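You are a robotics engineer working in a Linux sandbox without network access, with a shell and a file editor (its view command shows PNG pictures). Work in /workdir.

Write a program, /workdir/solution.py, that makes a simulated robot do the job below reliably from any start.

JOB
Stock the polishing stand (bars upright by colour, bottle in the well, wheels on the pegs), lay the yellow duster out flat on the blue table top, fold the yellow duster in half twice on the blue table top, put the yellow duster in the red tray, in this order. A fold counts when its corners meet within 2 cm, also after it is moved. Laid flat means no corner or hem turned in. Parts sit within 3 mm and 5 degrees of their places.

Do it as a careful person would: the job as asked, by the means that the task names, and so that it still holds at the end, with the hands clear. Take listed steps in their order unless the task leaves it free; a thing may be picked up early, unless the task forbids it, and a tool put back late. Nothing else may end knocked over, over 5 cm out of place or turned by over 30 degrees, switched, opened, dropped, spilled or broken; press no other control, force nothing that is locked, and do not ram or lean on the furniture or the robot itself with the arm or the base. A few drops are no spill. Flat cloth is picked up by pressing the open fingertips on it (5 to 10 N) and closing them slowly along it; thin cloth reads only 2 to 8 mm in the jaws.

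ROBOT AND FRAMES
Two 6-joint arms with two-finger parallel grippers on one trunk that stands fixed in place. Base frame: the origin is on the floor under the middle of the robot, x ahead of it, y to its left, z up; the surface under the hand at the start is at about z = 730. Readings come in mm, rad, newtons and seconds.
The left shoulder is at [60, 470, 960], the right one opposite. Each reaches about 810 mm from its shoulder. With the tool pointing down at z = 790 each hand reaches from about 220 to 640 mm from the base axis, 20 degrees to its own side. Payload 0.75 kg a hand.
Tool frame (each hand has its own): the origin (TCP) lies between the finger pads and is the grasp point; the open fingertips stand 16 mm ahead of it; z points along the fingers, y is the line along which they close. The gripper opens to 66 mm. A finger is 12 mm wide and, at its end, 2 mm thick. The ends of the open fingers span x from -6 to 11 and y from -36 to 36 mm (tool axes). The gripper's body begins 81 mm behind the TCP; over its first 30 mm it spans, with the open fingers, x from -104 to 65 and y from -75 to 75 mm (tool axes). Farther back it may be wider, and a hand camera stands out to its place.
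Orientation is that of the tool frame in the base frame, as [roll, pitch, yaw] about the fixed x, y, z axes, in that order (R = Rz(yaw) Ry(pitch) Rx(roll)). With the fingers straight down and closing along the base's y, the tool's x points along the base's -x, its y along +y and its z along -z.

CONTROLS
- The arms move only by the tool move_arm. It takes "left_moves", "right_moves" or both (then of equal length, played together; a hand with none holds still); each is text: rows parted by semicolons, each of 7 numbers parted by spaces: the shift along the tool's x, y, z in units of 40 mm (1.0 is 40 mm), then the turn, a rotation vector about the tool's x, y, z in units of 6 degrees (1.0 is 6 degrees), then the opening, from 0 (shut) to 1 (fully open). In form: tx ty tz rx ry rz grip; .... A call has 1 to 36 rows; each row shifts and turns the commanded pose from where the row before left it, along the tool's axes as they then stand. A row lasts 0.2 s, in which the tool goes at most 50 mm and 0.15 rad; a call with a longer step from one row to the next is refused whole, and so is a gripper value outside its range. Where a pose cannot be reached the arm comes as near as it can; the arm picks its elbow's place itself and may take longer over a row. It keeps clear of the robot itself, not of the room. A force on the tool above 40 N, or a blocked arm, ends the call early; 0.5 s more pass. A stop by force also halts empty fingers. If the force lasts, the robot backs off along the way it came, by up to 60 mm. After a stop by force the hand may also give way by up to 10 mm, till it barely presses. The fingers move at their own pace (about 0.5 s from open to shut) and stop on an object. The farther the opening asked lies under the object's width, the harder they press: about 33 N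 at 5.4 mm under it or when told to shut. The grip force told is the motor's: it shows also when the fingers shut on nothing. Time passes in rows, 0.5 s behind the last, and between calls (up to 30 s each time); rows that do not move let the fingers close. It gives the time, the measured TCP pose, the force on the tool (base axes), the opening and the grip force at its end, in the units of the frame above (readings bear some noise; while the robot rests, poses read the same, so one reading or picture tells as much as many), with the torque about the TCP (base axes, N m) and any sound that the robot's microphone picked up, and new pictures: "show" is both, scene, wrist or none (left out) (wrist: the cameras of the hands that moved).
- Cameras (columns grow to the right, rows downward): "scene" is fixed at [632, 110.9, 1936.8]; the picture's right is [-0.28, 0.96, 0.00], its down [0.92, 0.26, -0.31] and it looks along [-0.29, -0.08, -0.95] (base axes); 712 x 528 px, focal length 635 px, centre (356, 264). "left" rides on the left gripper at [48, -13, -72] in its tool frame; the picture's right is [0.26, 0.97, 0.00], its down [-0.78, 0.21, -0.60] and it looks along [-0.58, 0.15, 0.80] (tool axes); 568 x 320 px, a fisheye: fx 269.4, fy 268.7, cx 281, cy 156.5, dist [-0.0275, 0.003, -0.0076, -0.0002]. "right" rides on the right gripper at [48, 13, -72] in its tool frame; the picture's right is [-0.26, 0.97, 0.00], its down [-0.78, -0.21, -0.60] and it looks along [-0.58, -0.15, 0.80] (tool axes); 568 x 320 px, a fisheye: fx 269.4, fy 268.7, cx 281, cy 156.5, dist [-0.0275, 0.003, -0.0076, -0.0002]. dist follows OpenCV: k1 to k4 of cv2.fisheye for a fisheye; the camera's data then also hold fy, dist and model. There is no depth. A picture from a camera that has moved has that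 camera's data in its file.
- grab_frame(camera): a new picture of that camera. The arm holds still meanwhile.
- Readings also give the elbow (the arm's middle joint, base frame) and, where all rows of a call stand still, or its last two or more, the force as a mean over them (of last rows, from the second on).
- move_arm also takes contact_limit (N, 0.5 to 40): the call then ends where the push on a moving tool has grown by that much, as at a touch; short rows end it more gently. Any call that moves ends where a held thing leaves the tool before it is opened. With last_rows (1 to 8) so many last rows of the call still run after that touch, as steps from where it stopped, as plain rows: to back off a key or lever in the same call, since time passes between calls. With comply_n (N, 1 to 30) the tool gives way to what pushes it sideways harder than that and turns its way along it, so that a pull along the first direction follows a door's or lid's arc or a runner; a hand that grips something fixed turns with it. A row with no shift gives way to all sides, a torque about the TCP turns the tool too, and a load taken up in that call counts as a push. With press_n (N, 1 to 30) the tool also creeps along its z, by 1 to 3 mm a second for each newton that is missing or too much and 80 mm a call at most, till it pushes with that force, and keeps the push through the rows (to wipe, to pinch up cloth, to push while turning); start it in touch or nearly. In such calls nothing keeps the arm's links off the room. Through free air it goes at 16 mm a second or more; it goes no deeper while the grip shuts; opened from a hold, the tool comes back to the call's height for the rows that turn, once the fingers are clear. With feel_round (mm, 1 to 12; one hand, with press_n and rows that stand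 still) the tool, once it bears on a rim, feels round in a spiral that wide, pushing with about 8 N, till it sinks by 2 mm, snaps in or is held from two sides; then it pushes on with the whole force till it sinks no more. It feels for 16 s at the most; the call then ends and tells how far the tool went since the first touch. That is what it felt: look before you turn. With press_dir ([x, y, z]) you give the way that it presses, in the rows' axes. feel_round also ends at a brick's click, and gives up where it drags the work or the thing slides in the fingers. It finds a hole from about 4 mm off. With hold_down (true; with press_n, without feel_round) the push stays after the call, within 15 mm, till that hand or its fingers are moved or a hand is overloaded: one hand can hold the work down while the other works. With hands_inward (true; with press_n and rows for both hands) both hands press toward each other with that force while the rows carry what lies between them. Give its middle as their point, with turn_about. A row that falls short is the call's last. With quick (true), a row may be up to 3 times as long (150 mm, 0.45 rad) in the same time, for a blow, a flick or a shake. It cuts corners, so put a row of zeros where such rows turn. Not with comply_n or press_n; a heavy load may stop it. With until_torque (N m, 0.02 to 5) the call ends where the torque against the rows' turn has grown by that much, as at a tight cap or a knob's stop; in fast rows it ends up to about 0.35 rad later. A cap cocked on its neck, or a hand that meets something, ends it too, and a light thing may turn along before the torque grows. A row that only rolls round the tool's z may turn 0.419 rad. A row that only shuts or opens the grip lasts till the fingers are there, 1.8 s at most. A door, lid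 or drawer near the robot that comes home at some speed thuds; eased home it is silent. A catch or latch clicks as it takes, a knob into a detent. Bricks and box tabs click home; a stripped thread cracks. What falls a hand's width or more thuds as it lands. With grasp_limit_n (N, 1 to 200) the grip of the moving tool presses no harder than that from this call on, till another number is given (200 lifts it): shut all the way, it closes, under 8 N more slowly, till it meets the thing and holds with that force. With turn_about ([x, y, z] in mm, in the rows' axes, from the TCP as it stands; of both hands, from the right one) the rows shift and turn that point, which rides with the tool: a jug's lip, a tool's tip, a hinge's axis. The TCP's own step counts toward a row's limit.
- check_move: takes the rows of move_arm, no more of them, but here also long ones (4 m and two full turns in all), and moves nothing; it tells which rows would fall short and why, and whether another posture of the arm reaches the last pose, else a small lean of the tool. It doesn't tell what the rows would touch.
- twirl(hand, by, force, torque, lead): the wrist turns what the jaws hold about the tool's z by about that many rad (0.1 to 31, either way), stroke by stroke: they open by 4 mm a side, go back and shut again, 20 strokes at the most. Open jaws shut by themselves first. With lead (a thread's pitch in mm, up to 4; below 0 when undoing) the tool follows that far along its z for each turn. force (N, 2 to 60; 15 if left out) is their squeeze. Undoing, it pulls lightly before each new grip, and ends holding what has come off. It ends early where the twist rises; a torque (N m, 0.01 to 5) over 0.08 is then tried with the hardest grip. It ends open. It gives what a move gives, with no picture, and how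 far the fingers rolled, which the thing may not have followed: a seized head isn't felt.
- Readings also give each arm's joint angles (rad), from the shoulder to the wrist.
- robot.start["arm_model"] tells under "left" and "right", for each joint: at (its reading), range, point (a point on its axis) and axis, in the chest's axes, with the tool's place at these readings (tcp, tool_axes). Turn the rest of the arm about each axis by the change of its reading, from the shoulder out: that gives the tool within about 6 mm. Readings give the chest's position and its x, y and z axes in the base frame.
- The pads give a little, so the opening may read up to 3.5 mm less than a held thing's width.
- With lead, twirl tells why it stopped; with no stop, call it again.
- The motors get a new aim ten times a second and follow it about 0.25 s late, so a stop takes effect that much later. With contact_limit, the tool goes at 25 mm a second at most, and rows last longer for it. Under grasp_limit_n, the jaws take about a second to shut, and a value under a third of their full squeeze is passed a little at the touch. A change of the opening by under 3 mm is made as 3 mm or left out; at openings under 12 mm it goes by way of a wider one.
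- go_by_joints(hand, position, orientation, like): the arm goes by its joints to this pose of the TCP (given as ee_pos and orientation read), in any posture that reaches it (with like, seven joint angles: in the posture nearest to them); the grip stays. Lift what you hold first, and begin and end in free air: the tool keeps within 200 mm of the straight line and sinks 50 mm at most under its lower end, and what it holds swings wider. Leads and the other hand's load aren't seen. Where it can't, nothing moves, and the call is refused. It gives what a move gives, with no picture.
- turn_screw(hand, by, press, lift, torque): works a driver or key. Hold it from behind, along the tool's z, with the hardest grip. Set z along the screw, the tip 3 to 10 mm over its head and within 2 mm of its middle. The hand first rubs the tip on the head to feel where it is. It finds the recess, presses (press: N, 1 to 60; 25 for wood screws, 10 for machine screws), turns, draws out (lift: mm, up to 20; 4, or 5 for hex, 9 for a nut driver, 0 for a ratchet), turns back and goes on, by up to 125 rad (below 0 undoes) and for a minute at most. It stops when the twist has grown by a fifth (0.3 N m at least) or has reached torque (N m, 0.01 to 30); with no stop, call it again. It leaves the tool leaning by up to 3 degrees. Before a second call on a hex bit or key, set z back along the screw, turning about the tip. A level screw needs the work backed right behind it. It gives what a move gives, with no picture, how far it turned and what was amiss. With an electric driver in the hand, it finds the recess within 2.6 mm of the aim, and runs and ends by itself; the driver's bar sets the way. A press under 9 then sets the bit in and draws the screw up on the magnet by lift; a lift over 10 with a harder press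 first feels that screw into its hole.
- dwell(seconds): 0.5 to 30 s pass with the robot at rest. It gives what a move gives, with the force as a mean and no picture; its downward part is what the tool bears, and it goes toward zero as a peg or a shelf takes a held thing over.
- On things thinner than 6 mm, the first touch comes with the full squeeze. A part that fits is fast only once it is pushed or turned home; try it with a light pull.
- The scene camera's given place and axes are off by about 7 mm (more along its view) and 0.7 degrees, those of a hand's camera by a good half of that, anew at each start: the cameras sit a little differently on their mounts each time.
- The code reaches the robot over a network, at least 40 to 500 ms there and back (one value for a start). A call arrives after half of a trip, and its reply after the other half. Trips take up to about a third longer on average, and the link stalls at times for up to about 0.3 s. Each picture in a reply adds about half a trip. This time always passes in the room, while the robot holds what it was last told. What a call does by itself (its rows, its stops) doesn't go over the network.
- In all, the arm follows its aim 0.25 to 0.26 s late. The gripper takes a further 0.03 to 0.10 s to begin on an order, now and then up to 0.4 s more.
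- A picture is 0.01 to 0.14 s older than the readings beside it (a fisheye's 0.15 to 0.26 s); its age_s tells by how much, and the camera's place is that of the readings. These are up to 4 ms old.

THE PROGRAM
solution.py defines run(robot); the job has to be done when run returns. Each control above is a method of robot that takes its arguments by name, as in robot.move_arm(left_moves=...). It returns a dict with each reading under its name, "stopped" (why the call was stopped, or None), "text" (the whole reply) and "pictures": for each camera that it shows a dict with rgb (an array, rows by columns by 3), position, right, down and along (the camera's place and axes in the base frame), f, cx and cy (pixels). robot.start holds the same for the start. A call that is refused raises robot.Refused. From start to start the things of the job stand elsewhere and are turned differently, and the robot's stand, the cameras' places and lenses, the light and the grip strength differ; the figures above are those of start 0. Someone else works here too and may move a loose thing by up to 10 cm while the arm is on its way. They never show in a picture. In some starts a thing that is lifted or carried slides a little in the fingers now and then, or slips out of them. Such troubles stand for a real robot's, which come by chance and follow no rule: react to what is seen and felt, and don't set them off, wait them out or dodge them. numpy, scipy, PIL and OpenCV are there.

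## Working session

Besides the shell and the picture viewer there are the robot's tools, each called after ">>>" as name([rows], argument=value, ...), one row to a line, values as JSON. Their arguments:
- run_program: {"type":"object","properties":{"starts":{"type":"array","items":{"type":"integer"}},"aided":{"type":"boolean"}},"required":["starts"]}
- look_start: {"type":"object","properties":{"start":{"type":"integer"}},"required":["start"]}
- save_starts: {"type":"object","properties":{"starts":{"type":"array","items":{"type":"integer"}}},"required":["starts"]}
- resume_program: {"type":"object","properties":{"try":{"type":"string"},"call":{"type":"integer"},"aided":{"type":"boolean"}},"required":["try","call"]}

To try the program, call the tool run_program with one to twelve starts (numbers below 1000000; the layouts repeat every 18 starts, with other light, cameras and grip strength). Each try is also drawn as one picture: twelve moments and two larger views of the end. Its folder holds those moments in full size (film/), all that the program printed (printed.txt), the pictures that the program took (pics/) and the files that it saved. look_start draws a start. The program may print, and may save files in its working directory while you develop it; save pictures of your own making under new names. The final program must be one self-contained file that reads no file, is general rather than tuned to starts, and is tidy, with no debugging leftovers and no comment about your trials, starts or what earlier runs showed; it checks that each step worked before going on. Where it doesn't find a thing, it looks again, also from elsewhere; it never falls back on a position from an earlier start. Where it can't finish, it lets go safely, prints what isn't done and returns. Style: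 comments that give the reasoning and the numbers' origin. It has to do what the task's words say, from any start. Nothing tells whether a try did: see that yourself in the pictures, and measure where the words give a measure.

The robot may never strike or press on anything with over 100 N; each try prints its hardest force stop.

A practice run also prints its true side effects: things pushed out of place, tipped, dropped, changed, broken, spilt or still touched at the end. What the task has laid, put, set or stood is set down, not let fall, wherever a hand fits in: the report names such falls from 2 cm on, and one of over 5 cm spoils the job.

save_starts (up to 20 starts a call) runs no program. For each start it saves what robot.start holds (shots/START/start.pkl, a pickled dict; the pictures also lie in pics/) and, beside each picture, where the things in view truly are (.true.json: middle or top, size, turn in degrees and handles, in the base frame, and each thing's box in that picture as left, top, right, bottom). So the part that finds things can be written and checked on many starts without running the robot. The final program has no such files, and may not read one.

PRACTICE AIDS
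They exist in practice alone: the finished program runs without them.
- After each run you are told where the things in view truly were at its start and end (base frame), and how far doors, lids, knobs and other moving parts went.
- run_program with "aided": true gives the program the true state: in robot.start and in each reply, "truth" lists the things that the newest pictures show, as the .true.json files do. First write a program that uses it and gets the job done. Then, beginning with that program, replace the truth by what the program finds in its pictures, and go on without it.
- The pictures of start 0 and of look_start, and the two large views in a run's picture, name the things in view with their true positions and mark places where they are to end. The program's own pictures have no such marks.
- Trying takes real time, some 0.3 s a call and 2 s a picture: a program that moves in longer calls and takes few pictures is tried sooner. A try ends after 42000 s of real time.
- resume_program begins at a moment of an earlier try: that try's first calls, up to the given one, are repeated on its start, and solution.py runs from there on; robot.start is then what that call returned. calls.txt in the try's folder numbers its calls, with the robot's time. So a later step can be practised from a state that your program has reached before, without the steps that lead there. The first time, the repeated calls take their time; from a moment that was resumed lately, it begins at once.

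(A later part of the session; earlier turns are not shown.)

```bash
cd /workdir && cat src/30_world.py src/45_room.py
```

```text
# ---------------------------------------------------------------- the fixed things and calibration

# The stand in its own frame (middle of the plate, on the table), measured in close pictures of it.
PLATE_HALF, PLATE_TOP, RACK_TOP, PEG_TOP = (62.0, 130.0), 8.0, 26.5, 38.0
STAND_BOX = (-62.0, 62.0, -130.0, 130.0, 0.0, RACK_TOP)
RACK = (11.3, 62.3, -70.5, 130.4)
POCKETS = [(36.7, 28.0 + 60.1 * k) for k in (-1, 0, 1)]
TAG_X, TAG_HALF = (13.7, 21.4), 17.0
WELL, WELL_RADIUS = (35.0, -100.0), 23.0
PEGS = [(-25.0, 85.2 * k) for k in (1, 0, -1)]
BAR_COLOURS = ("blue", "green", "brown")


def stand_edges():
    (x, y), z = PLATE_HALF, PLATE_TOP
    edges = [edge_line((-x, -y, z), (-x, y, z), (1, 0, 0), RED),
             edge_line((-x, -y, z), (10, -y, z), (0, 1, 0), RED),
             edge_line((-x, y, z), (5, y, z), (0, -1, 0), RED),
             edge_box(*RACK, RACK_TOP, RED, 1),
             edge_ring((*WELL, RACK_TOP - 0.6), WELL_RADIUS, RED, 1),
             edge_ring((WELL[0] - 0.2, WELL[1], RACK_TOP - 0.6), 16.8, RED, -1)]
    for px, py in POCKETS:
        edges.append(edge_box(*TAG_X, py - TAG_HALF, py + TAG_HALF, RACK_TOP, (0.5, 0.2, 0.3), -1, 2.5))
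        # The far wall's chamfer is bright, so that edge shows 1.6 mm short of the opening's.
        edges.append(edge_box(px - 12.6, px + 10.7, py - 19.0, py + 19.0, RACK_TOP, GREEN, -1))
    return np.vstack(edges)


def table_edges():
    """The near edge and both ends of the blue top; the far edge lies in the wall's shade."""
    x, y = TABLE_HALF - 0.7             # the rim is a little rounded
    return np.vstack([edge_line((-x, -y, 0), (-x, y, 0), (1, 0, 0), BLUISH, 10),
                      edge_line((-x, -y, 0), (x, -y, 0), (0, 1, 0), BLUE, 10),
                      edge_line((-x, y, 0), (x, y, 0), (0, -1, 0), BLUE, 10)])


def fingertip_edges(width):
    """The outline of both fingertips as the hand camera sees it, in the tool frame."""
    edges = []
    for side in (-1, 1):
        near, far = np.array([8.2, side * width / 2, TIP]), np.array([-1.4, side * width / 2, TIP])
        edges += [edge_line(near, far, (0, -side, 0), LIGHT, 0.8),
                  edge_line(near + (0, side * 0.5, 0), near + (1.4, side * 9.0, -14), (0, 0, 1), LIGHT, 1.2),
                  edge_line(far, far + (-2.1, 0, -14), (0, -side, 0), LIGHT, 1.2)]
    return np.vstack(edges)


STAND_EDGES, TABLE_EDGES = stand_edges(), table_edges()


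def finger_bodies(width):
    """Corner points of two convex bodies that hold the fingers, in the tool frame."""
    return [np.array([(x, side * (width / 2 + y), z) for z, xs, ys in
                      ((TIP, (-2, 9), (0, 2)), (-35, (-11, 16), (0, 36)), (-62, (-16, 24), (0, 46)))
                      for x in xs for y in ys]) for side in (-1, 1)]


def box_points(x0, x1, y0, y1, z0, z1):
    return np.array(list(itertools.product((x0, x1), (y0, y1), (z0, z1))), float)


def arm_bodies(arm):
    """Corner points of convex bodies that hold an arm, in the base frame."""
    elbow, wrist = arm.joints_at(arm.q)
    cube, pose = box_points(-55, 55, -55, 55, -55, 55), arm.pose
    return [np.vstack([cube + arm.shoulder, cube + elbow]), np.vstack([cube + elbow, cube + wrist]),
            pose(box_points(-115, 70, -80, 80, -200, -60)), *(pose(body) for body in finger_bodies(arm.width))]


class World(Mover):
    """The robot with what its cameras have learnt about its own errors and the fixed things.

    The joints' readings are off by a constant angle each, and every camera sits a little off its
    given place. All of these are fitted together to the edges of the stand and of the table.
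    """

    # How far each unknown may be expected to be off: a little over what the robot's description gives.
    SPREAD = {"scene": [6.0, 6.0, 12.0] + [0.7 * DEG] * 3, "stand": [50.0, 50.0, 0.2], "table": [50.0, 50.0, 0.2]}
    for hand in ("left", "right"):
        SPREAD[hand] = [0.7 * DEG] * 3 + [3 * DEG] * 3
        SPREAD[hand + " mount"] = [4.0, 4.0, 6.0] + [0.3 * DEG] * 3

    def __init__(self, robot):
        super().__init__(robot)
        self.errors = {name: np.zeros(len(spread)) for name, spread in self.SPREAD.items()}
        pictures = robot.start["pictures"]
        self.given = {"scene": given_pose(pictures["scene"])}
        for arm in self.arms:
            self.given[arm.name] = arm.read_pose.inv() * given_pose(pictures[arm.name])
        self.sightings, self.references = [], {}
        self.tag_votes = np.zeros((len(POCKETS), len(BAR_COLOURS)))

    def mount(self, arm, errors=None):
        """The hand camera in the tool frame."""
        error = (errors or self.errors)[arm.name + " mount"]
        return self.given[arm.name].moved(error[:3], error[3:])

    def camera_pose(self, arm, read_q, errors):
        if arm is None:
            return self.given["scene"].moved(errors["scene"][:3], errors["scene"][3:])
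        return arm.forward(read_q + errors[arm.name]) * self.mount(arm, errors)

    def thing_pose(self, name, errors=None):
        return on_table(*(self.given[name] + (errors or self.errors)[name]))

    @property
    def stand(self):
        return self.thing_pose("stand")

    @property
    def table(self):
        return self.thing_pose("table")

    def look(self, arm=None):
        """A new picture from an arm's camera, or from the scene camera."""
        name = arm.name if arm else "scene"
        picture = self.robot.grab_frame(camera=name)["pictures"][name]
        read_q = arm.read_q if arm else None
        view = View(picture, self.camera_pose(arm, read_q, self.errors))
        view.arm, view.read_q = arm, read_q
        if arm:
            rows, columns = np.indices(view.clear.shape)
            view.clear = np.hypot(columns - view.lens.centre[0], rows - view.lens.centre[1]) < 265   # the lens's rim
            for body in finger_bodies(arm.width):
                view.cover(arm.pose(body), 3)
        else:
            for body in arm_bodies(self.left) + arm_bodies(self.right):
                view.cover(body, 0)
            view.cover(box_points(-240, PLATFORM_X, -590, 590, PLATFORM_Z - 60, PLATFORM_Z), 0)
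        if name not in self.references:
            self.references[name] = view.table_chroma(self.over_table(view.spots(), -10))
        view.reference = self.references[name]
        return view

    def over_table(self, points, margin=0.0):
        """Which points lie over the blue top, widened by `margin`; till that is found, right ahead."""
        if "table" not in self.given:
            return (np.abs(points[..., :2] - (450, 100)) < (200, 400)).all(-1)
        return (np.abs(self.table.inv()(points)[..., :2]) < TABLE_HALF + margin).all(-1)

    def seen_from(self, view, thing, errors=None):
        """The camera's pose in a thing's frame."""
        errors = errors or self.errors
        if thing == "fingers":
            return self.mount(view.arm, errors)
        return self.thing_pose(thing, errors).inv() * self.camera_pose(view.arm, view.read_q, errors)

    def adjust(self, scale=0.6):
        """Fit all errors to all sightings."""
        names = list(self.SPREAD)
        spread = np.concatenate([self.SPREAD[name] for name in names])
        cuts = np.cumsum([len(self.SPREAD[name]) for name in names])[:-1]

        def residuals(x):
            errors = dict(zip(names, np.split(x, cuts)))
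            # Neighbouring samples share their errors, so each counts for less than its own 0.3 px.
            return np.concatenate([x / spread] + [
                softened(matches.misses(self.seen_from(matches.view, thing, errors)), scale) * 0.7
                for thing, matches in self.sightings])

        x = least_squares(residuals, np.concatenate([self.errors[name] for name in names]),
                          x_scale=spread, max_nfev=12).x
        self.errors = dict(zip(names, np.split(x, cuts)))
        for arm in self.arms:
            arm.offset = self.errors[arm.name]

    def sight_stand(self, view, search):
        """Match the stand's edges, from a camera whose direction may be `search` off. True if found."""
        guess = self.seen_from(view, "stand")
        steps = np.arange(-search, search + 1e-6, 0.8 * DEG) if search else [0.0]
        rolls = (-3 * DEG, 0.0, 3 * DEG) if search else [0.0]
        trials = [guess * Pose(R=rot(turn)) for turn in itertools.product(steps, steps, rolls)]
        trials.sort(key=lambda pose: -edge_score(view, pose, STAND_EDGES[::2]))
        fits = []
        for trial in trials[:4]:
            x, hits, sought = fit_edges(view, STAND_EDGES, lambda x: trial.moved(x[:3], x[3:]),
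                                        [10.0] * 3 + [0.05] * 3, (6, 4, 3, 2))
            fits.append((hits, sought, trial.moved(x[:3], x[3:])))
        hits, sought, pose = max(fits, key=lambda fit: fit[0])
        note("stand seen", view.arm.name, hits, sought)
        if hits < max(50, 0.5 * sought):
            return False
        self.sightings.append(("stand", Matches(view, pose, STAND_EDGES, 2)))
        for k, (_, y) in enumerate(POCKETS):
            pixels = view.project([(np.mean(TAG_X), y + dy, RACK_TOP) for dy in range(-12, 13, 4)], pose)
            columns, rows = np.rint(pixels[view.shows(pixels)]).astype(int).T
            self.tag_votes[k] += [view.painted(colour)[rows, columns].sum() for colour in BAR_COLOURS]
        return True

    def sight_fingers(self, views):
        """Match the fingertips' outline, which ties the camera's mount to the jaws.

        In the mean of several pictures the dark fingers stay sharp and all else blurs to grey.
        """
        arm = views[0].arm
        mean = View(dict(views[0].picture, rgb=np.mean([view.rgb for view in views], 0)), views[0].pose)
        mean.arm = arm
        edges, guess = fingertip_edges(arm.width), self.given[arm.name]
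        trials = [guess.moved(shift) for shift in itertools.product(range(-10, 11), range(-8, 9), range(-12, 13, 4))]
        trial = max(trials, key=lambda pose: edge_score(mean, pose, edges[::2]))
        x, hits, sought = fit_edges(mean, edges, trial.moved, [3.0] * 3, (6, 4, 3, 2))
        note("fingers seen", arm.name, hits, sought, trial.moved(x).p - guess.p)
        if hits > 0.5 * sought:
            self.sightings += 2 * [("fingers", Matches(mean, trial.moved(x), edges, 2))]

    def sight_table(self, view, reach):
        matches = Matches(view, self.seen_from(view, "table"), TABLE_EDGES, reach)
        self.sightings.append(("table", matches))

    def park(self, *arms):
        """Beside the shoulders the hands hide nothing of the table from above."""
        paths = {}
        for arm in arms or self.arms:
            outward = np.sign(arm.shoulder[1])
            goal = Pose(arm.shoulder + (215, outward * 170, 10), hand_turn(outward * 20 * DEG))
            if norm(arm.pose.p - goal.p) > 40:
                paths[arm] = arm.swing(goal)
        if paths:
            self.play(paths)

    def find_table_and_stand(self, view):
        """First places of both in the scene camera's picture. True if they are found."""
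        def best_of(edges, trials, blur):
            return max(trials, key=lambda t: edge_score(view, on_table(*t).inv() * view.pose, edges, blur))

        blue = blobs((norm(view.chroma - view.reference) < 0.09) & view.clear, 5000)
        if not blue:
            return False
        spots = view.lift(mask_pixels(grown(blue[0], -2)), 0)[:, :2]
        middle = np.percentile(spots, (1, 99), axis=0).mean(0)
        trials = itertools.product(middle[0] + np.arange(-60, 61, 10), middle[1] + np.arange(-100, 101, 10),
                                   np.arange(-8, 9, 2) * DEG)
        self.given["table"] = np.array(best_of(TABLE_EDGES[::2], trials, 3.0))

        grey = blobs(grown(grown(view.painted("grey") & self.over_table(view.spots(), -15), -2), 2), 1500)
        if not grey:
            return False
        middle = np.median(view.lift(mask_pixels(grey[0]), 12), 0)
        trials = itertools.product(middle[0] + np.arange(-18, 19, 6), middle[1] + np.arange(-18, 19, 6),
                                   np.arange(-180, 180, 4) * DEG)
        self.given["stand"] = np.array(best_of(STAND_EDGES[::3], trials, 2.0))
        for reach in (6, 4, 2, 2):
            self.sightings = [("stand", Matches(view, self.seen_from(view, "stand"), STAND_EDGES, reach))]
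            self.sight_table(view, 2 * reach)
            self.adjust(reach / 4)
        matches = self.sightings[0][1]
        note("scene stand", matches.hits(self.seen_from(view, "stand")), matches.sought, self.stand.p, self.table.p)
        return matches.hits(self.seen_from(view, "stand")) > 0.45 * matches.sought

    def viewpoint(self, arm, target, yaw, lean, lowest=150.0):
        """The nearest pose in reach whose camera has `target` in the free part of its picture."""
        R = hand_turn(yaw, lean)
        sight = R @ unit(np.array([-0.4, -0.08 * np.sign(self.given[arm.name].p[1]), 0.92]))
        for distance in range(150, 560, 20):
            pose = Pose(target - distance * sight - R @ self.given[arm.name].p, R)
            if (pose.p[2] > TABLE_Z + lowest and arm.room(pose) > 0.03 and pose.p[0] > PLATFORM_X + 60
                    and pose.p[0] < self.table.p[0] + TABLE_HALF[0] - 150):
                return pose
        return None

    def calibrate(self):
        self.park()
        if not any(self.find_table_and_stand(self.look()) for _ in range(3)):
            raise Failed("the stand and the table were not found")
        # Views of the stand that differ in heading and lean separate the joints' errors;
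        # views along the table's edges carry the fit into the rest of the left arm's work space.
        plans = {self.right: [(0, 0), (50, 10), (-45, 0), (80, 25), (10, -20), (25, 30)],
                 self.left: [(-55, 20), (-85, 30), (-30, 35), (-110, 20), (-65, 40)]}
        for arm, turns in plans.items():
            views, seen = [], 0
            for yaw, lean in turns:
                pose = self.viewpoint(arm, self.stand.p, yaw * DEG, lean * DEG)
                if pose is None or seen == 4:
                    continue
                self.play({arm: arm.swing(pose)})
                views.append(self.look(arm))
                if self.sight_stand(views[-1], 2.4 * DEG if seen else 8.8 * DEG):
                    seen += 1
                    self.adjust()
            if not seen:
                raise Failed("the %s hand's camera did not find the stand" % arm.name)
            for spot, yaw in (((-170, -50), -130), ((-150, 330), 70)) if arm is self.left else (((-170, -250), 120),):
                pose = self.viewpoint(arm, self.table((*spot, 0)), yaw * DEG, 0.0)
                if pose is not None:
                    self.play({arm: arm.swing(pose)})
                    views.append(self.look(arm))
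            self.park(arm)
            self.sight_fingers(views)
            earlier = list(self.sightings)
            for reach in (8, 4, 2):
                self.sightings = list(earlier)
                for view in views:
                    self.sight_table(view, reach)
                self.adjust(max(0.6, reach / 4))


def note(*words):
    pass


cloth_truth = checkpoint = spy_corner = note
# ---------------------------------------------------------------- keeping the hand clear

TIP_X = 3.4                             # the middle of the fingertips along the tool's x
FLIGHT = 105.0                          # over the table; the tallest thing, the bottle in its well, is 86


def spaced(*ranges):
    return np.array(list(itertools.product(*(np.linspace(a, b, int((b - a) / 14) + 2) if b > a else [a]
                                             for a, b in ranges))))


# The gripper's body as described, and a box round the camera.
HAND_BODY = np.vstack([spaced((-104, 65), (-75, 75), (-81, -81)), spaced((30, 72), (-34, 34), (-61, -61)),
                       spaced((72, 72), (-34, 34), (-110, -75)), spaced((65, 65), (-75, 75), (-125, -95)),
                       spaced((-104, -104), (-40, 40), (-125, -95)), spaced((45, 45), (-40, 40), (-200, -140))])


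def hand_points(width):
    """Points on the hand in the tool frame. The fingers widen and thicken from their tips on."""
    fingers = [(x, side * (width / 2 + out), TIP - up) for up in range(0, 76, 6) for side in (-1, 1)
               for x in (-1.4 - 0.19 * up, 8.2 + 0.15 * up) for out in (0.0, 2 + 0.6 * up)]
    return np.vstack([fingers, HAND_BODY])


class Columns:
    """Obstacles as upright columns: (pose, half sizes, rounding, top over the table) each."""

    def __init__(self, columns):
        self.middles = np.array([pose.p[:2] for pose, *_ in columns])
        self.turns = np.exp(-1j * np.array([pose.yaw for pose, *_ in columns]))
        self.halves, self.radii, self.tops = (np.array([column[k] for column in columns], float) for k in (1, 2, 3))

    def clearance(self, points):
        local = ((points[:, None, :2] - self.middles) @ (1, 1j)) * self.turns
        dx, dy = np.abs(local.real) - self.halves[:, 0], np.abs(local.imag) - self.halves[:, 1]
        aside = np.hypot(dx.clip(0), dy.clip(0)) + np.maximum(dx, dy).clip(None, 0) - self.radii
        over = points[:, 2:] - TABLE_Z - self.tops
        return (np.hypot(aside.clip(0), over.clip(0)) + np.maximum(aside, over).clip(None, 0)).min()


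class Pilot(Finder):
    """Moves the hands between the things."""

    def obstacles(self, but=None):
        stand = self.stand
        columns = [(on_table(PLATFORM_X - 500, 0), (500, 590), 0, PLATFORM_Z - TABLE_Z),
                   (self.table * Pose((TABLE_HALF[0] + 470, 0, 0)), (500, 2000), 0, 2000),    # the wall's rails
                   (stand * Pose((np.mean(RACK[:2]), np.mean(RACK[2:]), 0)),
                    (np.ptp(RACK[:2]) / 2, np.ptp(RACK[2:]) / 2), 0, RACK_TOP),
                   (stand * Pose((*WELL, 0)), (0, 0), WELL_RADIUS, RACK_TOP)]
        columns += [(stand * Pose((*peg, 0)), (0, 0), 5, PEG_TOP) for peg in PEGS]
        columns += [(self.tray * Pose(R=rot_z(k * np.pi / 2)) * Pose((TRAY_HALF - 3, 0, 0)), (3, TRAY_HALF), 0, TRAY_RIM)
                    for k in range(4)]
        for part in self.loose + self.seated:
            if part is but:
                continue
            top = part.points[:, 2].max() - TABLE_Z
            if part.upright and part.kind != "bar":
                columns.append((part.pose, (0, 0), SHAPES[part.kind][:, 0].max(), top))
            else:
                (x, y), size, angle = cv2.minAreaRect(part.points[:, :2].astype(np.float32))
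                columns.append((on_table(x, y, angle * DEG), np.divide(size, 2), 0, top))
        return Columns(columns)

    def fly(self, arm, goal, load=np.zeros((0, 3)), opening=None, but=None):
        """Swing to a goal, by the lowest arc that keeps the hand and its load (tool frame) clear."""
        columns, here = self.obstacles(but), arm.pose
        points = np.vstack([hand_points(max(arm.width, opening or 0)), load])
        enough = min(15.0, columns.clearance(here(points)) - 3, columns.clearance(goal(points)) - 3)
        ways = []
        for height in (0, FLIGHT + 10, FLIGHT + 50, FLIGHT + 100):
            a, b = (pose.raised(max(0.0, TABLE_Z + height - pose(points)[:, 2].min())) for pose in (here, goal))
            path = (line(here, a) if a.p[2] > here.p[2] else []) + arm.swing(b, a)
            path += line(b, goal) if b.p[2] > goal.p[2] else []
            ways.append((min(columns.clearance(pose(points)) for pose in path), path))
            if ways[-1][0] > enough:
                break
        return self.play({arm: max(ways, key=lambda way: way[0])[1]}, None if opening is None else {arm: opening})
```

```bash
cd /workdir && cat src/55_cloth.py src/60_hands.py
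```

```text
# ---------------------------------------------------------------- seeing the duster

SIDE = 292.0                            # of the square duster, measured in pictures of it lying flat
STEP = 2.0
BLUNT = 10.0                            # a corner that stays so far inside the square is turned in
SHORTEST_HEM = 85.0                     # on less there is no room for both hands


def cross(a, b):
    return a[..., 0] * b[..., 1] - a[..., 1] * b[..., 0]


def meeting(first, second):
    """Where two lines, a point and a direction each, cross."""
    (a, u), (b, v) = first, second
    return a + u * cross(b - a, v) / (cross(u, v) + 1e-9)


class Corner:
    """A point of the outline with the directions of the two borders that leave it."""

    def __init__(self, point, legs, bow, view):
        self.point, self.legs = point, legs
        self.inward = unit(legs[0] + legs[1])
        self.angle = np.arccos(np.clip(legs[0] @ legs[1], -1, 1))
        # How unlike the duster's own corner it is, whose hems run straight and at a right angle: 1 to 2 for those.
        self.doubt = abs(self.angle - np.pi / 2) / (10 * DEG) + bow / 2
        # Folds make corners too, but mostly blunt ones, and their bulges are unevenly lit.
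        grid = np.array([(a, b, 1) for a in range(5, 50, 3) for b in range(5, 50, 3) if a + b < 62], float)
        shade = np.log(view.colours(view.project(grid @ [[*legs[0], 0], [*legs[1], 0], at(point, 2)]), 0.5)[:, :2].mean(1) + 4)
        uneven = np.std(shade - grid @ np.linalg.lstsq(grid, shade, rcond=None)[0])
        self.chance = 1 / (1 + np.exp(max(0.0, self.angle - np.pi / 2) / (10 * DEG)) * (uneven / 0.06) ** 1.6)

    @property
    def clean(self):
        return self.doubt < 3.3

    def inside(self, depth):
        return self.point + depth * self.inward


class Hem:
    """A straight stretch of the outline from a corner on; a whole one ends at the next corner."""

    def __init__(self, start, end, side, whole, chance=1.0, doubt=0.0):
        self.start, self.end, self.whole, self.chance, self.doubt = start, end, whole, chance, doubt
        self.way, self.length = unit(end - start), norm(end - start)
        self.inward = side * left_of(self.way)


class Cloth:
    """The duster's outline on the table, counterclockwise, with a point every STEP mm."""

    def __init__(self, view, blob, height):
        self.view = view
        contours = cv2.findContours(blob.astype(np.uint8), cv2.RETR_EXTERNAL, cv2.CHAIN_APPROX_NONE)[0]
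        pixels = gaussian_filter1d(max(contours, key=len)[:, 0].astype(float), 1.0, axis=0, mode="wrap")
        pixels = self.on_edge(pixels)
        points = view.lift(pixels, height)[:, :2]
        if cross(points, np.roll(points, -1, 0)).sum() < 0:
            points = points[::-1]
        along = np.r_[0, np.cumsum(norm(points - np.roll(points, -1, 0)))]
        self.outline = np.array([np.interp(np.arange(0, along[-1], STEP), along[:-1], axis) for axis in points.T]).T
        self.area = cross(points, np.roll(points, -1, 0)).sum() / 2
        self.middle = view.lift(mask_pixels(blob).mean(0), height)[:2]
        pixels = view.project(np.c_[self.outline, np.full(len(self.outline), TABLE_Z + height)])
        columns, rows = np.rint(pixels).astype(int).T
        self.free = view.shows(pixels) & grown(view.clear, -3)[rows.clip(0, blob.shape[0] - 1),
                                                               columns.clip(0, blob.shape[1] - 1)]

    def on_edge(self, pixels):
        """Move border pixels to where the colour is half way from yellow to its surroundings."""
        along = unit(np.roll(pixels, -2, 0) - np.roll(pixels, 2, 0))
        normals, offsets = np.c_[-along[:, 1], along[:, 0]], np.arange(-3, 3.1, 0.5)
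        yellow = self.view.colours(pixels[:, None] + offsets[:, None] * normals[:, None]) @ (1.0, 0.3, -1.0)
        change = np.diff(yellow, axis=1) ** 2
        shift = change @ (offsets[1:] - 0.25) / (change.sum(1) + 1e-6)
        return pixels + gaussian_filter1d(shift, 1.0, mode="wrap")[:, None] * normals

    def corners(self):
        """The outline's convex bends, sharpest first."""
        points, span = self.outline, int(30 / STEP)
        back, ahead = unit(np.roll(points, span, 0) - points), unit(np.roll(points, -span, 0) - points)
        angles = np.arctan2(cross(ahead, back), np.sum(ahead * back, 1)) % (2 * np.pi)
        found = []
        for k in np.argsort(angles):
            around = np.arange(k - span, k + span + 1) % len(points)
            if angles[k] > 140 * DEG or angles[around].min() < angles[k] or not self.free[around[5:-5]].all():
                continue
            lines, bow = [], 0.0
            for side in (1, -1):
                leg = (k + side * np.arange(int(8 / STEP), int(60 / STEP))) % len(points)
                leg = points[leg[self.free[leg]]] if self.free[leg].sum() > 8 else points[leg]
                axes = np.linalg.svd(leg - leg.mean(0))[2]
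                lines.append((leg.mean(0), axes[0] * np.sign(axes[0] @ (leg.mean(0) - points[k]))))
                bow = max(bow, np.abs((leg - leg.mean(0)) @ axes[1]).max())
            meet = meeting(*lines)
            blunt = norm(meet - points[k])
            found.append(Corner(meet if blunt < 8 else points[k], (lines[0][1], lines[1][1]), max(bow, blunt / 3), self.view))
        return found

    def hems(self):
        """The straight stretches of the outline that begin at a corner."""
        corners, found = [corner for corner in self.corners() if corner.doubt < 4.5], []
        for corner, side in itertools.product(corners, (1, -1)):
            first = np.argmin(norm(self.outline - corner.point))
            indices = (first + side * np.arange(int((SIDE + 24) / STEP))) % len(self.outline)
            run = self.outline[indices] - corner.point
            for k in range(len(run) - 1, int(SHORTEST_HEM / STEP), -1):
                way, length = unit(run[k]), norm(run[k])
                if (np.abs(cross(run[:k], way)).max() < 4 + length / 30 and way @ corner.legs[side < 0] > np.cos(20 * DEG)
                        and length > SHORTEST_HEM and self.free[indices[:k]].mean() > 0.8):
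                    partners = [other for other in corners if norm(other.point - corner.point - run[k]) < 28
                                and norm(other.point - corner.point) > SIDE - 30]
                    if not partners or partners[0].chance < corner.chance:
                        found.append(Hem(corner.point, corner.point + run[k], side, False, corner.chance, corner.doubt))
                    if partners and side > 0:
                        # A fold across the duster has two square corners as well, so a whole hem is less sure.
                        other = partners[0]
                        chance = np.sort([corner.chance, other.chance]) @ (0.3, 0.7) - 0.15
                        found.append(Hem(corner.point, other.point, side, True, chance, max(corner.doubt, other.doubt)))
                    break
        return found

    def rectangle(self):
        """Corners of the rectangle along whose sides most of the outline runs, counterclockwise."""
        points = self.outline[self.free]
        (x, y), size, angle = cv2.minAreaRect(points.astype(np.float32))

        def misses(v):
            local = np.abs((points - v[:2]) @ rot_z(v[2])[:2, :2])
            return (local - v[3:]).max(1)

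        v = least_squares(misses, [x, y, angle * DEG, size[0] / 2, size[1] / 2], loss="cauchy",
                          f_scale=2.0, x_scale=[1, 1, 0.01, 1, 1]).x
        return v[:2] + (v[3:] * [(1, 1), (-1, 1), (-1, -1), (1, -1)]) @ rot_z(v[2])[:2, :2].T

    def frame(self):
        """That rectangle's middle, the direction of its sides that point away from the robot, and its depth and width."""
        corners = self.rectangle()
        sides = np.roll(corners, -1, 0) - corners
        k = np.argmax(unit(sides)[:, 0])
        return corners.mean(0), unit(sides[k]), norm(sides[[k, k - 1]])

    def end(self, way, width, guess, depth):
        """The middle of the duster's last `depth` mm along `way`, and the direction that this end faces.
        The duster is `width` wide there, with its middle about in line with the point `guess`."""
        points = self.outline[self.free]
        front = (points @ way).max(initial=-1e3)
        points = points[points @ way > front - depth]
        if len(points) * STEP < 0.6 * width:
            raise Lost

        def misses(v):
            local = (points - v[:2]) @ rot_z(angle_of(way) + v[2])[:2, :2]
            return np.r_[softened(np.maximum(local[:, 0], np.abs(local[:, 1]) - width / 2), 2.0), cross(way, v[:2] - guess) / 20]

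        starts = [guess + (front - 3 - guess @ way) * way + aside * left_of(way) for aside in (0, -20, 20)]
        v = min((least_squares(misses, [*start, 0.0], x_scale=[1, 1, 0.01]) for start in starts), key=lambda fit: fit.cost).x
        return v[:2], rot_z(angle_of(way) + v[2])[:2, 0]

    def chord(self, point, way, half_width=12.0):
        """The middle and the length of the cloth's extent along `way` through a point."""
        offsets = self.outline - point
        along = offsets[np.abs(cross(offsets, way)) < half_width] @ way
        if not along.min(initial=0) < 0 < along.max(initial=0):
            raise Lost
        back, front = np.median(along[along < 0]), np.median(along[along > 0])
        return point + (back + front) / 2 * way, front - back

    def nearest(self, point):
        return self.outline[np.argmin(norm(self.outline - point))]

    def square(self):
        """Whether the whole square shows, its corners perhaps turned in."""
        return np.abs(sides_of(self.rectangle()) - SIDE).max() < 22

    def quad(self):
        """Where the hems would meet if they ran straight on at each corner of that rectangle."""
        corners, meets = self.rectangle(), []
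        for k, corner in enumerate(corners):
            lines = []
            for other in corners[[k - 1, k - 3]]:
                way, offsets = unit(other - corner), self.outline - corner
                along, aside = offsets @ way, cross(way, offsets)
                near = (np.abs(aside) < 25) & (along > 30) & (along < 150)
                fit = least_squares(lambda v: v[0] + v[1] * along[near] / 100 - aside[near], [0, 0], loss="cauchy").x if near.any() else (0, 0)
                lines.append((corner + fit[0] * left_of(way), way + fit[1] / 100 * left_of(way)))
            meets.append(meeting(*lines))
        return np.array(meets)

    def shortfalls(self):
        """How far the outline stays from each of those points."""
        return np.array([norm(self.outline - corner).min() for corner in self.quad()])

    def sides(self):
        """The hems of that square, less what is turned in at their ends."""
        corners, trims = self.quad(), [1.4 * short * (short > BLUNT) for short in self.shortfalls().clip(0, 35)]
        ways = unit(corners - np.roll(corners, 1, 0))
        return [Hem(corners[k - 1] + trims[k - 1] * ways[k], corners[k] - trims[k] * ways[k], 1, True) for k in range(4)]

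    def flat(self, blunt):
        return (self.area > 0.96 * SIDE ** 2 and np.abs(sides_of(self.rectangle()) - SIDE).max() < 14
                and self.shortfalls().max() < blunt)


def sides_of(corners):
    return norm(corners - np.roll(corners, -1, 0))


def cloth_in(view, height=2.0):
    """The duster as a picture shows it, taken to lie so high over the table; None if it doesn't show."""
    # The arms are known only roughly by their poses. Better, all that is neither duster nor table hides something.
    known, view.clear = view.clear, np.ones_like(view.clear)
    yellow, (u, v) = view.painted("yellow"), (view.chroma - view.reference).transpose(2, 0, 1)
    view.clear = known | grown(grown(yellow | (v - u > -0.2) & (view.light > 22), 2), -2)
    found = blobs(grown(grown(yellow, 2), -2), 300)
    return Cloth(view, found[0], height) if found else None
# ---------------------------------------------------------------- pinching and carrying cloth

PINCH = np.array([TIP_X, 0.0, TIP])     # where the fingertips meet, in the tool frame
SPAN = 36.0                             # the opening with which a pinch begins; from less the cloth slips out
PRESS = 6.0                             # N; with the joints' friction the fingertips then press about 9
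TILTS = np.arange(-24, 79, 3) * DEG
# Corner points of what the hand has within the box of its body: bracket, rails, camera, wrist and fingers.
HAND_SHAPE = np.vstack([box_points(-104, 0, -42, 42, -111, -81), box_points(-28, 28, -75, 75, -111, -81),
                        box_points(30, 72, -34, 34, -110, -61), box_points(-45, 45, -45, 45, -260, -140),
                        box_points(-2, 9, -20, 20, TIP, TIP)])


class Lost(Exception):
    """A hand did not get the duster, or no longer has it."""


def tips_at(point, heading, lean=0.0, pitch=0.0, roll=0.0):
    """A hand with its fingertips at a point, and the ridge in its jaws along `heading`. The fingers swing from
    straight down by `lean` along the ridge, which leaves the jaws level, and then by `pitch` to its left."""
    R = rot(pitch * rot_z(heading)[:, 0]) @ hand_turn(heading, lean) @ rot_z(-roll)
    return Pose(point - R @ PINCH, R)


def reaching(arm, point, heading, least=-np.inf, roll=0.0):
    """Such poses for each of the TILTS in the arm's plane, with no less lean than `least`."""
    off = bearing(arm, point) - heading
    leans = np.maximum(least, np.arcsin(np.sin(TILTS) * np.cos(off)))
    pitches = np.arctan(np.tan(TILTS) * np.sin(off))
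    return [tips_at(point, heading, lean, pitch, roll) for lean, pitch in zip(leans, pitches)]


def least_lean(apart):
    """Hands that face each other have to lean apart by so much, or their brackets meet."""
    return min(36 * DEG, (255 - apart) * 0.22 * DEG)


def tips(arm):
    return arm.pose(PINCH)


def holding(arm):
    return 0.8 < arm.width < 16         # empty jaws read 0, a pinch of the duster 2 and more


def angle_of(way):
    return np.arctan2(way[1], way[0])


def left_of(way):
    return np.array([-way[1], way[0]])


def bearing(arm, point):
    """The heading from the shoulder to a point: leaning this way lengthens the reach most."""
    return angle_of(point[:2] - arm.shoulder[:2])


def heading_of(pose):
    """The heading that a hand has when it is set upright by the shortest turn."""
    axis = np.cross(pose.R[:, 2], -UP)
    return angle_of(-rot(unit(axis) * np.arctan2(norm(axis), -pose.R[2, 2])) @ pose.R[:, 0])


def hands_gaps(lefts, rights):
    """The gap between the hands for each pair of these poses: the widest slab that fits between them."""
    yaw = angle_of(lefts[0](PINCH) - rights[0](PINCH))
    normals = np.array([(rot_z(yaw + turn * DEG) @ rot_y(tilt * DEG))[:, 0]
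                        for turn in (-30, 0, 30) for tilt in range(-45, 46, 15)]).T
    left, right = (np.array([pose(HAND_SHAPE) for pose in poses]) @ normals for poses in (lefts, rights))
    return (left.min(1)[:, None] - right.max(1)).max(2)


def forearm_gap(arm, pose, other):
    """How near the other hand, at its pose, is to the axis of this arm's forearm."""
    return norm(np.linspace(*arm.joints_at(arm.solve(pose)), 12)[:, None] - other(HAND_BODY)).min()


def paced(stations, speed):
    """One row of numbers for each row of a move through these stations."""
    lengths = np.r_[0, np.cumsum(norm(np.diff(stations, axis=0)) + 1e-3)]
    marks = lengths[-1] * np.r_[0, eased(lengths[-1] / speed)]
    return np.array([np.interp(marks, lengths, column) for column in np.transpose(stations)]).T


def laying(run, length):
    """(way gone, height) for laying down what hangs `length` below the fingertips, on a run of that length.

    The lower hem touches down at once and is swept along the table, so that it trails and can't turn
    under. Then the hands come down on the arc on which a chain that drags on the table is just taut.
    """
    return [(20, 0.85 * length), (run - 0.68 * length - 12, 0.78 * length), (run - 0.46 * length - 12, 0.66 * length),
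            (run - 0.27 * length - 12, 0.47 * length), (run - 0.09 * length - 12, 0.22 * length + 6), (run, 24), (run, 8)]


def flinging(end, way, start, run, length):
    """The points, one for each row, at which the fingertips fling out what hangs `length` below them, and lay it down.

    Let straight down, its lower end would as likely turn under as not. So the hands go along `way` for half of its
    swing, from `start` to `run` beyond the `end`, and drop as it whips out ahead of them. Then they draw it back, slowly
    lest it slide on. The numbers are those that opened the worst curled ends in a model of a hanging chain.
    """
    low = 0.54 * length
    swing = [(start, length + 40), (0.47 * start + 0.53 * run, length + 22), (run, length + 40), (run - 32, min(length, low + 122))]
    drag = paced([(run - 46, low), (0.56 * (run - 46), 0.8 * low), (0.24 * (run - 46), 0.45 * low), (8, 24), (0, 9)], 28)
    return [at(end + step * way, height) for step, height in [*swing, *drag]]


class Pincher(Stocker):
    rolls = None                        # by how much each hand, as it pinched, was turned from facing the other

    def carried(self, arm, options, quick_rows):
        """A path through one of each row's poses: it tilts the hand as little and as smoothly as the reach and
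        the things around allow. The first row of `options` is where the hand stands."""
        offs = np.array([rotvec(arm.pose.R @ pose.R.T) for pose in options[0]])
        first = np.argmin(norm(offs))
        columns, body = self.obstacles(), hand_points(8)
        change, calm_rows = np.abs(TILTS - TILTS[:, None]), len(options) - 1 - quick_rows
        totals, rows, choices, joints = 9 * change[first], [], [], []
        for k, poses in enumerate(options[1:], 1):
            askew = rot(offs[first] * max(0.0, 1 - k / max(12, 0.6 * calm_rows)))     # what the hand is turned otherwise goes out on the way
            rows.append([Pose(pose(PINCH) - askew @ pose.R @ PINCH, askew @ pose.R) for pose in poses])
            joints.append(np.array([arm.solve(pose) for pose in rows[-1]]))
            rooms = np.minimum(joints[-1] - arm.low, arm.high - joints[-1]).min(1)
            gaps = np.array([min(columns.clearance(pose(body)), pose(HAND_BODY)[:, 2].min() - TABLE_Z) for pose in rows[-1]])
            steps = change + 99 * (change > (7 if k <= calm_rows else 19) * DEG)
            if k > calm_rows:           # a joint turns 0.4 rad in a row; for more, the row lasts longer
                steps = steps + 20 * (np.abs(joints[-1][:, None] - joints[-2]).max(2) - 0.36).clip(0)
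            choices.append((totals + steps).argmin(1))
            totals = (totals + steps).min(1) + 0.3 * np.abs(TILTS) + 100 * (0.05 - rooms).clip(0) + 0.3 * (15 - gaps).clip(0)
        path, k = [], totals.argmin()
        for poses, choice in zip(rows[::-1], choices[::-1]):
            path.insert(0, poses[k])
            k = choice[k]
        gap, room = min(columns.clearance(pose(body)) for pose in path), min(arm.room(pose) for pose in path)
        if gap < 8 or room < 0: note("CARRY TIGHT", arm.name, gap, room)
        return path

    def carry(self, arm, points, heading=None, speed=22.0, fling=()):
        """Take the fingertips through the points, and then through those of a `fling`, one in each row.
        By the last of the former the hand is turned to `heading`, or else in line with the arm."""
        points = paced([tips(arm), *points], speed)
        near, far = bearing(arm, points[0]), bearing(arm, points[-1])
        headings = np.linspace(near + wrap(heading_of(arm.pose) - near),
                               far + (0.0 if heading is None else wrap(heading - far)), len(points))
        rows = [*zip(points, headings), *((point, headings[-1]) for point in fling)]
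        self.bear({arm: self.carried(arm, [reaching(arm, *row) for row in rows], len(fling))}, len(fling))

    def carry_both(self, middles, apart, speed=22.0, toe=0.0, fling=(), yaw=0.0):
        """The same for the middle between both hands' fingertips. By the second point the hands are so far apart
        and side by side, facing `yaw`. With `toe` they turn the ends of what they hold away from the robot."""
        left, right = tips(self.left), tips(self.right)
        undone = np.maximum(0.0, 1 - np.arange(len(middles) + 1) / 2)
        yaws, spans = yaw + undone * wrap(angle_of(left - right) - np.pi / 2 - yaw), apart + undone * (norm(left - right) - apart)
        stations = [*paced(np.c_[[(left + right) / 2, *middles], 200 * yaws, spans], speed),     # a turn counts 200 mm a rad
                    *((*point, 0.0, apart) for point in fling)]
        paths = {arm: self.carried(arm, [
            reaching(arm, (x, y, z) + side * span / 2 * rot_z(turn / 200)[:, 1], turn / 200 - side * np.pi / 2,
                     least_lean(span), self.rolls[arm.name] - side * toe) for x, y, z, turn, span in stations], len(fling))
            for arm, side in zip(self.arms, (1, -1))}
        gap = min(hands_gaps([a], [b]).min() for a, b in zip(*paths.values()))
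        if gap < 10: note("HANDS TIGHT", gap)
        self.bear(paths, len(fling))

    def bear(self, paths, quick_rows=0):
        """Play paths, their last rows in a quick call, and make sure that the hands still hold."""
        count = len(next(iter(paths.values()))) - quick_rows
        for part, options in [(slice(count), {})] + [(slice(count, None), {"quick": True})] * (quick_rows > 0):
            if options: cloth_truth(self, "sheet")
            if self.play({arm: path[part] for arm, path in paths.items()}, **options):
                raise Lost
            self.check_hold(*paths)

    def check_hold(self, *arms):
        if not all(holding(arm) for arm in arms):
            raise Lost

    def pinch_options(self, arm, spot, along, turns, span):
        """(cost, pose) for the ways to pinch at a spot, with the ridge turned from the direction `along` by
        one of `turns`. Upright and unturned is best."""
        columns, points, ahead = self.obstacles(), hand_points(span), bearing(arm, spot)
        options = []
        for turn, flip in itertools.product(np.multiply(turns, DEG), (0, np.pi)):
            heading = angle_of(along) + turn + flip
            off = abs(wrap(heading - ahead))
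            for lean in np.arange(-36, 37, 6) * DEG if off < 150 * DEG else ():
                pose = tips_at(at(spot, 0), heading, lean)
                if min(arm.room(pose), arm.room(hovering(pose, 75))) > 0.02:
                    gap = min(columns.clearance(pose(points)), columns.clearance(hovering(pose, 75)(points)))
                    if gap > 4:
                        options.append((1.5 * abs(lean) + lean ** 2 + abs(turn) + 0.25 * off - min(gap, 20) / 20, pose))
        return options

    def pinch_pose(self, arm, spot, along, turns=(0,), span=SPAN):
        """The best of those poses, or None."""
        options = self.pinch_options(arm, spot, along, turns, span)
        return min(options, key=lambda option: option[0], default=(0, None))[1]

    def best_pair(self, lefts, rights):
        """Of both hands' options, the cheapest pair (cost, left pose, right pose) that leaves room between the
        hands, and with which the wrists can turn till the hands are side by side; or None."""
        if not lefts or not rights:
            return None
        turn = wrap(np.pi / 2 - angle_of(lefts[0][1](PINCH) - rights[0][1](PINCH)))
        costs = [np.array([cost + 99 * (abs(wrap(heading_of(pose) - bearing(arm, pose.p)) + turn) > 145 * DEG)
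                           for cost, pose in options]) for arm, options in zip(self.arms, (lefts, rights))]
        lefts, rights = ([pose for _, pose in options] for options in (lefts, rights))
        totals = costs[0][:, None] + costs[1] + 99 * (hands_gaps(lefts, rights) < 15) + abs(turn) / 2
        for i, k in zip(*np.unravel_index(totals.argsort(axis=None), totals.shape)):
            if totals[i, k] > 50 or abs(turn) > 112 * DEG:
                return None
            # Closer than 65 mm the robot takes the arms to meet.
            if min(forearm_gap(self.left, lefts[i], rights[k]), forearm_gap(self.right, rights[k], lefts[i])) > 70:
                return totals[i, k], lefts[i], rights[k]
        return None

    def pinch_both(self, left, right, span=SPAN):
        """Pinch at both poses, the nearer one first, since the other arm reaches over it. Returns their distance."""
        facing = angle_of(left(PINCH) - right(PINCH))
        self.rolls = {"left": heading_of(left) - facing - np.pi, "right": heading_of(right) - facing}
        for arm, pose in sorted(zip(self.arms, (left, right)), key=lambda pair: pair[1].p[0]):
            self.pinch(arm, pose, span)
        return norm(tips(self.left) - tips(self.right))

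    def touch(self, arm, pose, span, force):
        """Come down on the table at a pose, the fingers `span` apart."""
        if pose is None:
            raise Lost
        self.fly(arm, hovering(pose, 75), opening=span)
        self.go(arm, hovering(pose, 18), speed=15)
        self.play({arm: [pose.raised(9)]})
        self.press(arm, force, 8)
        note("pressed", arm.name, tips(arm), arm.pose.p - pose.p, arm.force, "heading", heading_of(pose) / DEG, "lean", np.arccos(min(1, -pose.R[2, 2])) / DEG)

    def stroke(self, arm, path, widths, force):
        """Go through a path on the table while the fingertips keep pressing."""
        self.play({arm: path}, {arm: widths}, pressing=True, press_n=force, press_dir=list(arm.aim_R.T @ -UP), grasp_limit_n=200)

    def pinch(self, arm, pose, span=SPAN, shift=(0.0, 0.0)):
        """Press the open fingertips on the table at a pose and close them, going by `shift` meanwhile."""
        self.touch(arm, pose, span, PRESS)
        widths = np.r_[np.linspace(span, 13, int(span / 6) - 1)[1:], 0, 0]       # the jaws take no small steps under 12 mm
        self.stroke(arm, [arm.pose.moved(np.r_[shift, 0] * (1 - width / span)) for width in widths], widths, PRESS)
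        note("pinched", arm.name, arm.pose.p - pose.p, arm.force, arm.width)
        self.check_hold(arm)

    def let_go(self, *arms):
        self.hold_still({arm: 24.0 for arm in arms}, 2)
        self.play({arm: line(arm.pose, hovering(arm.pose, FLIGHT), 15) for arm in arms})
```

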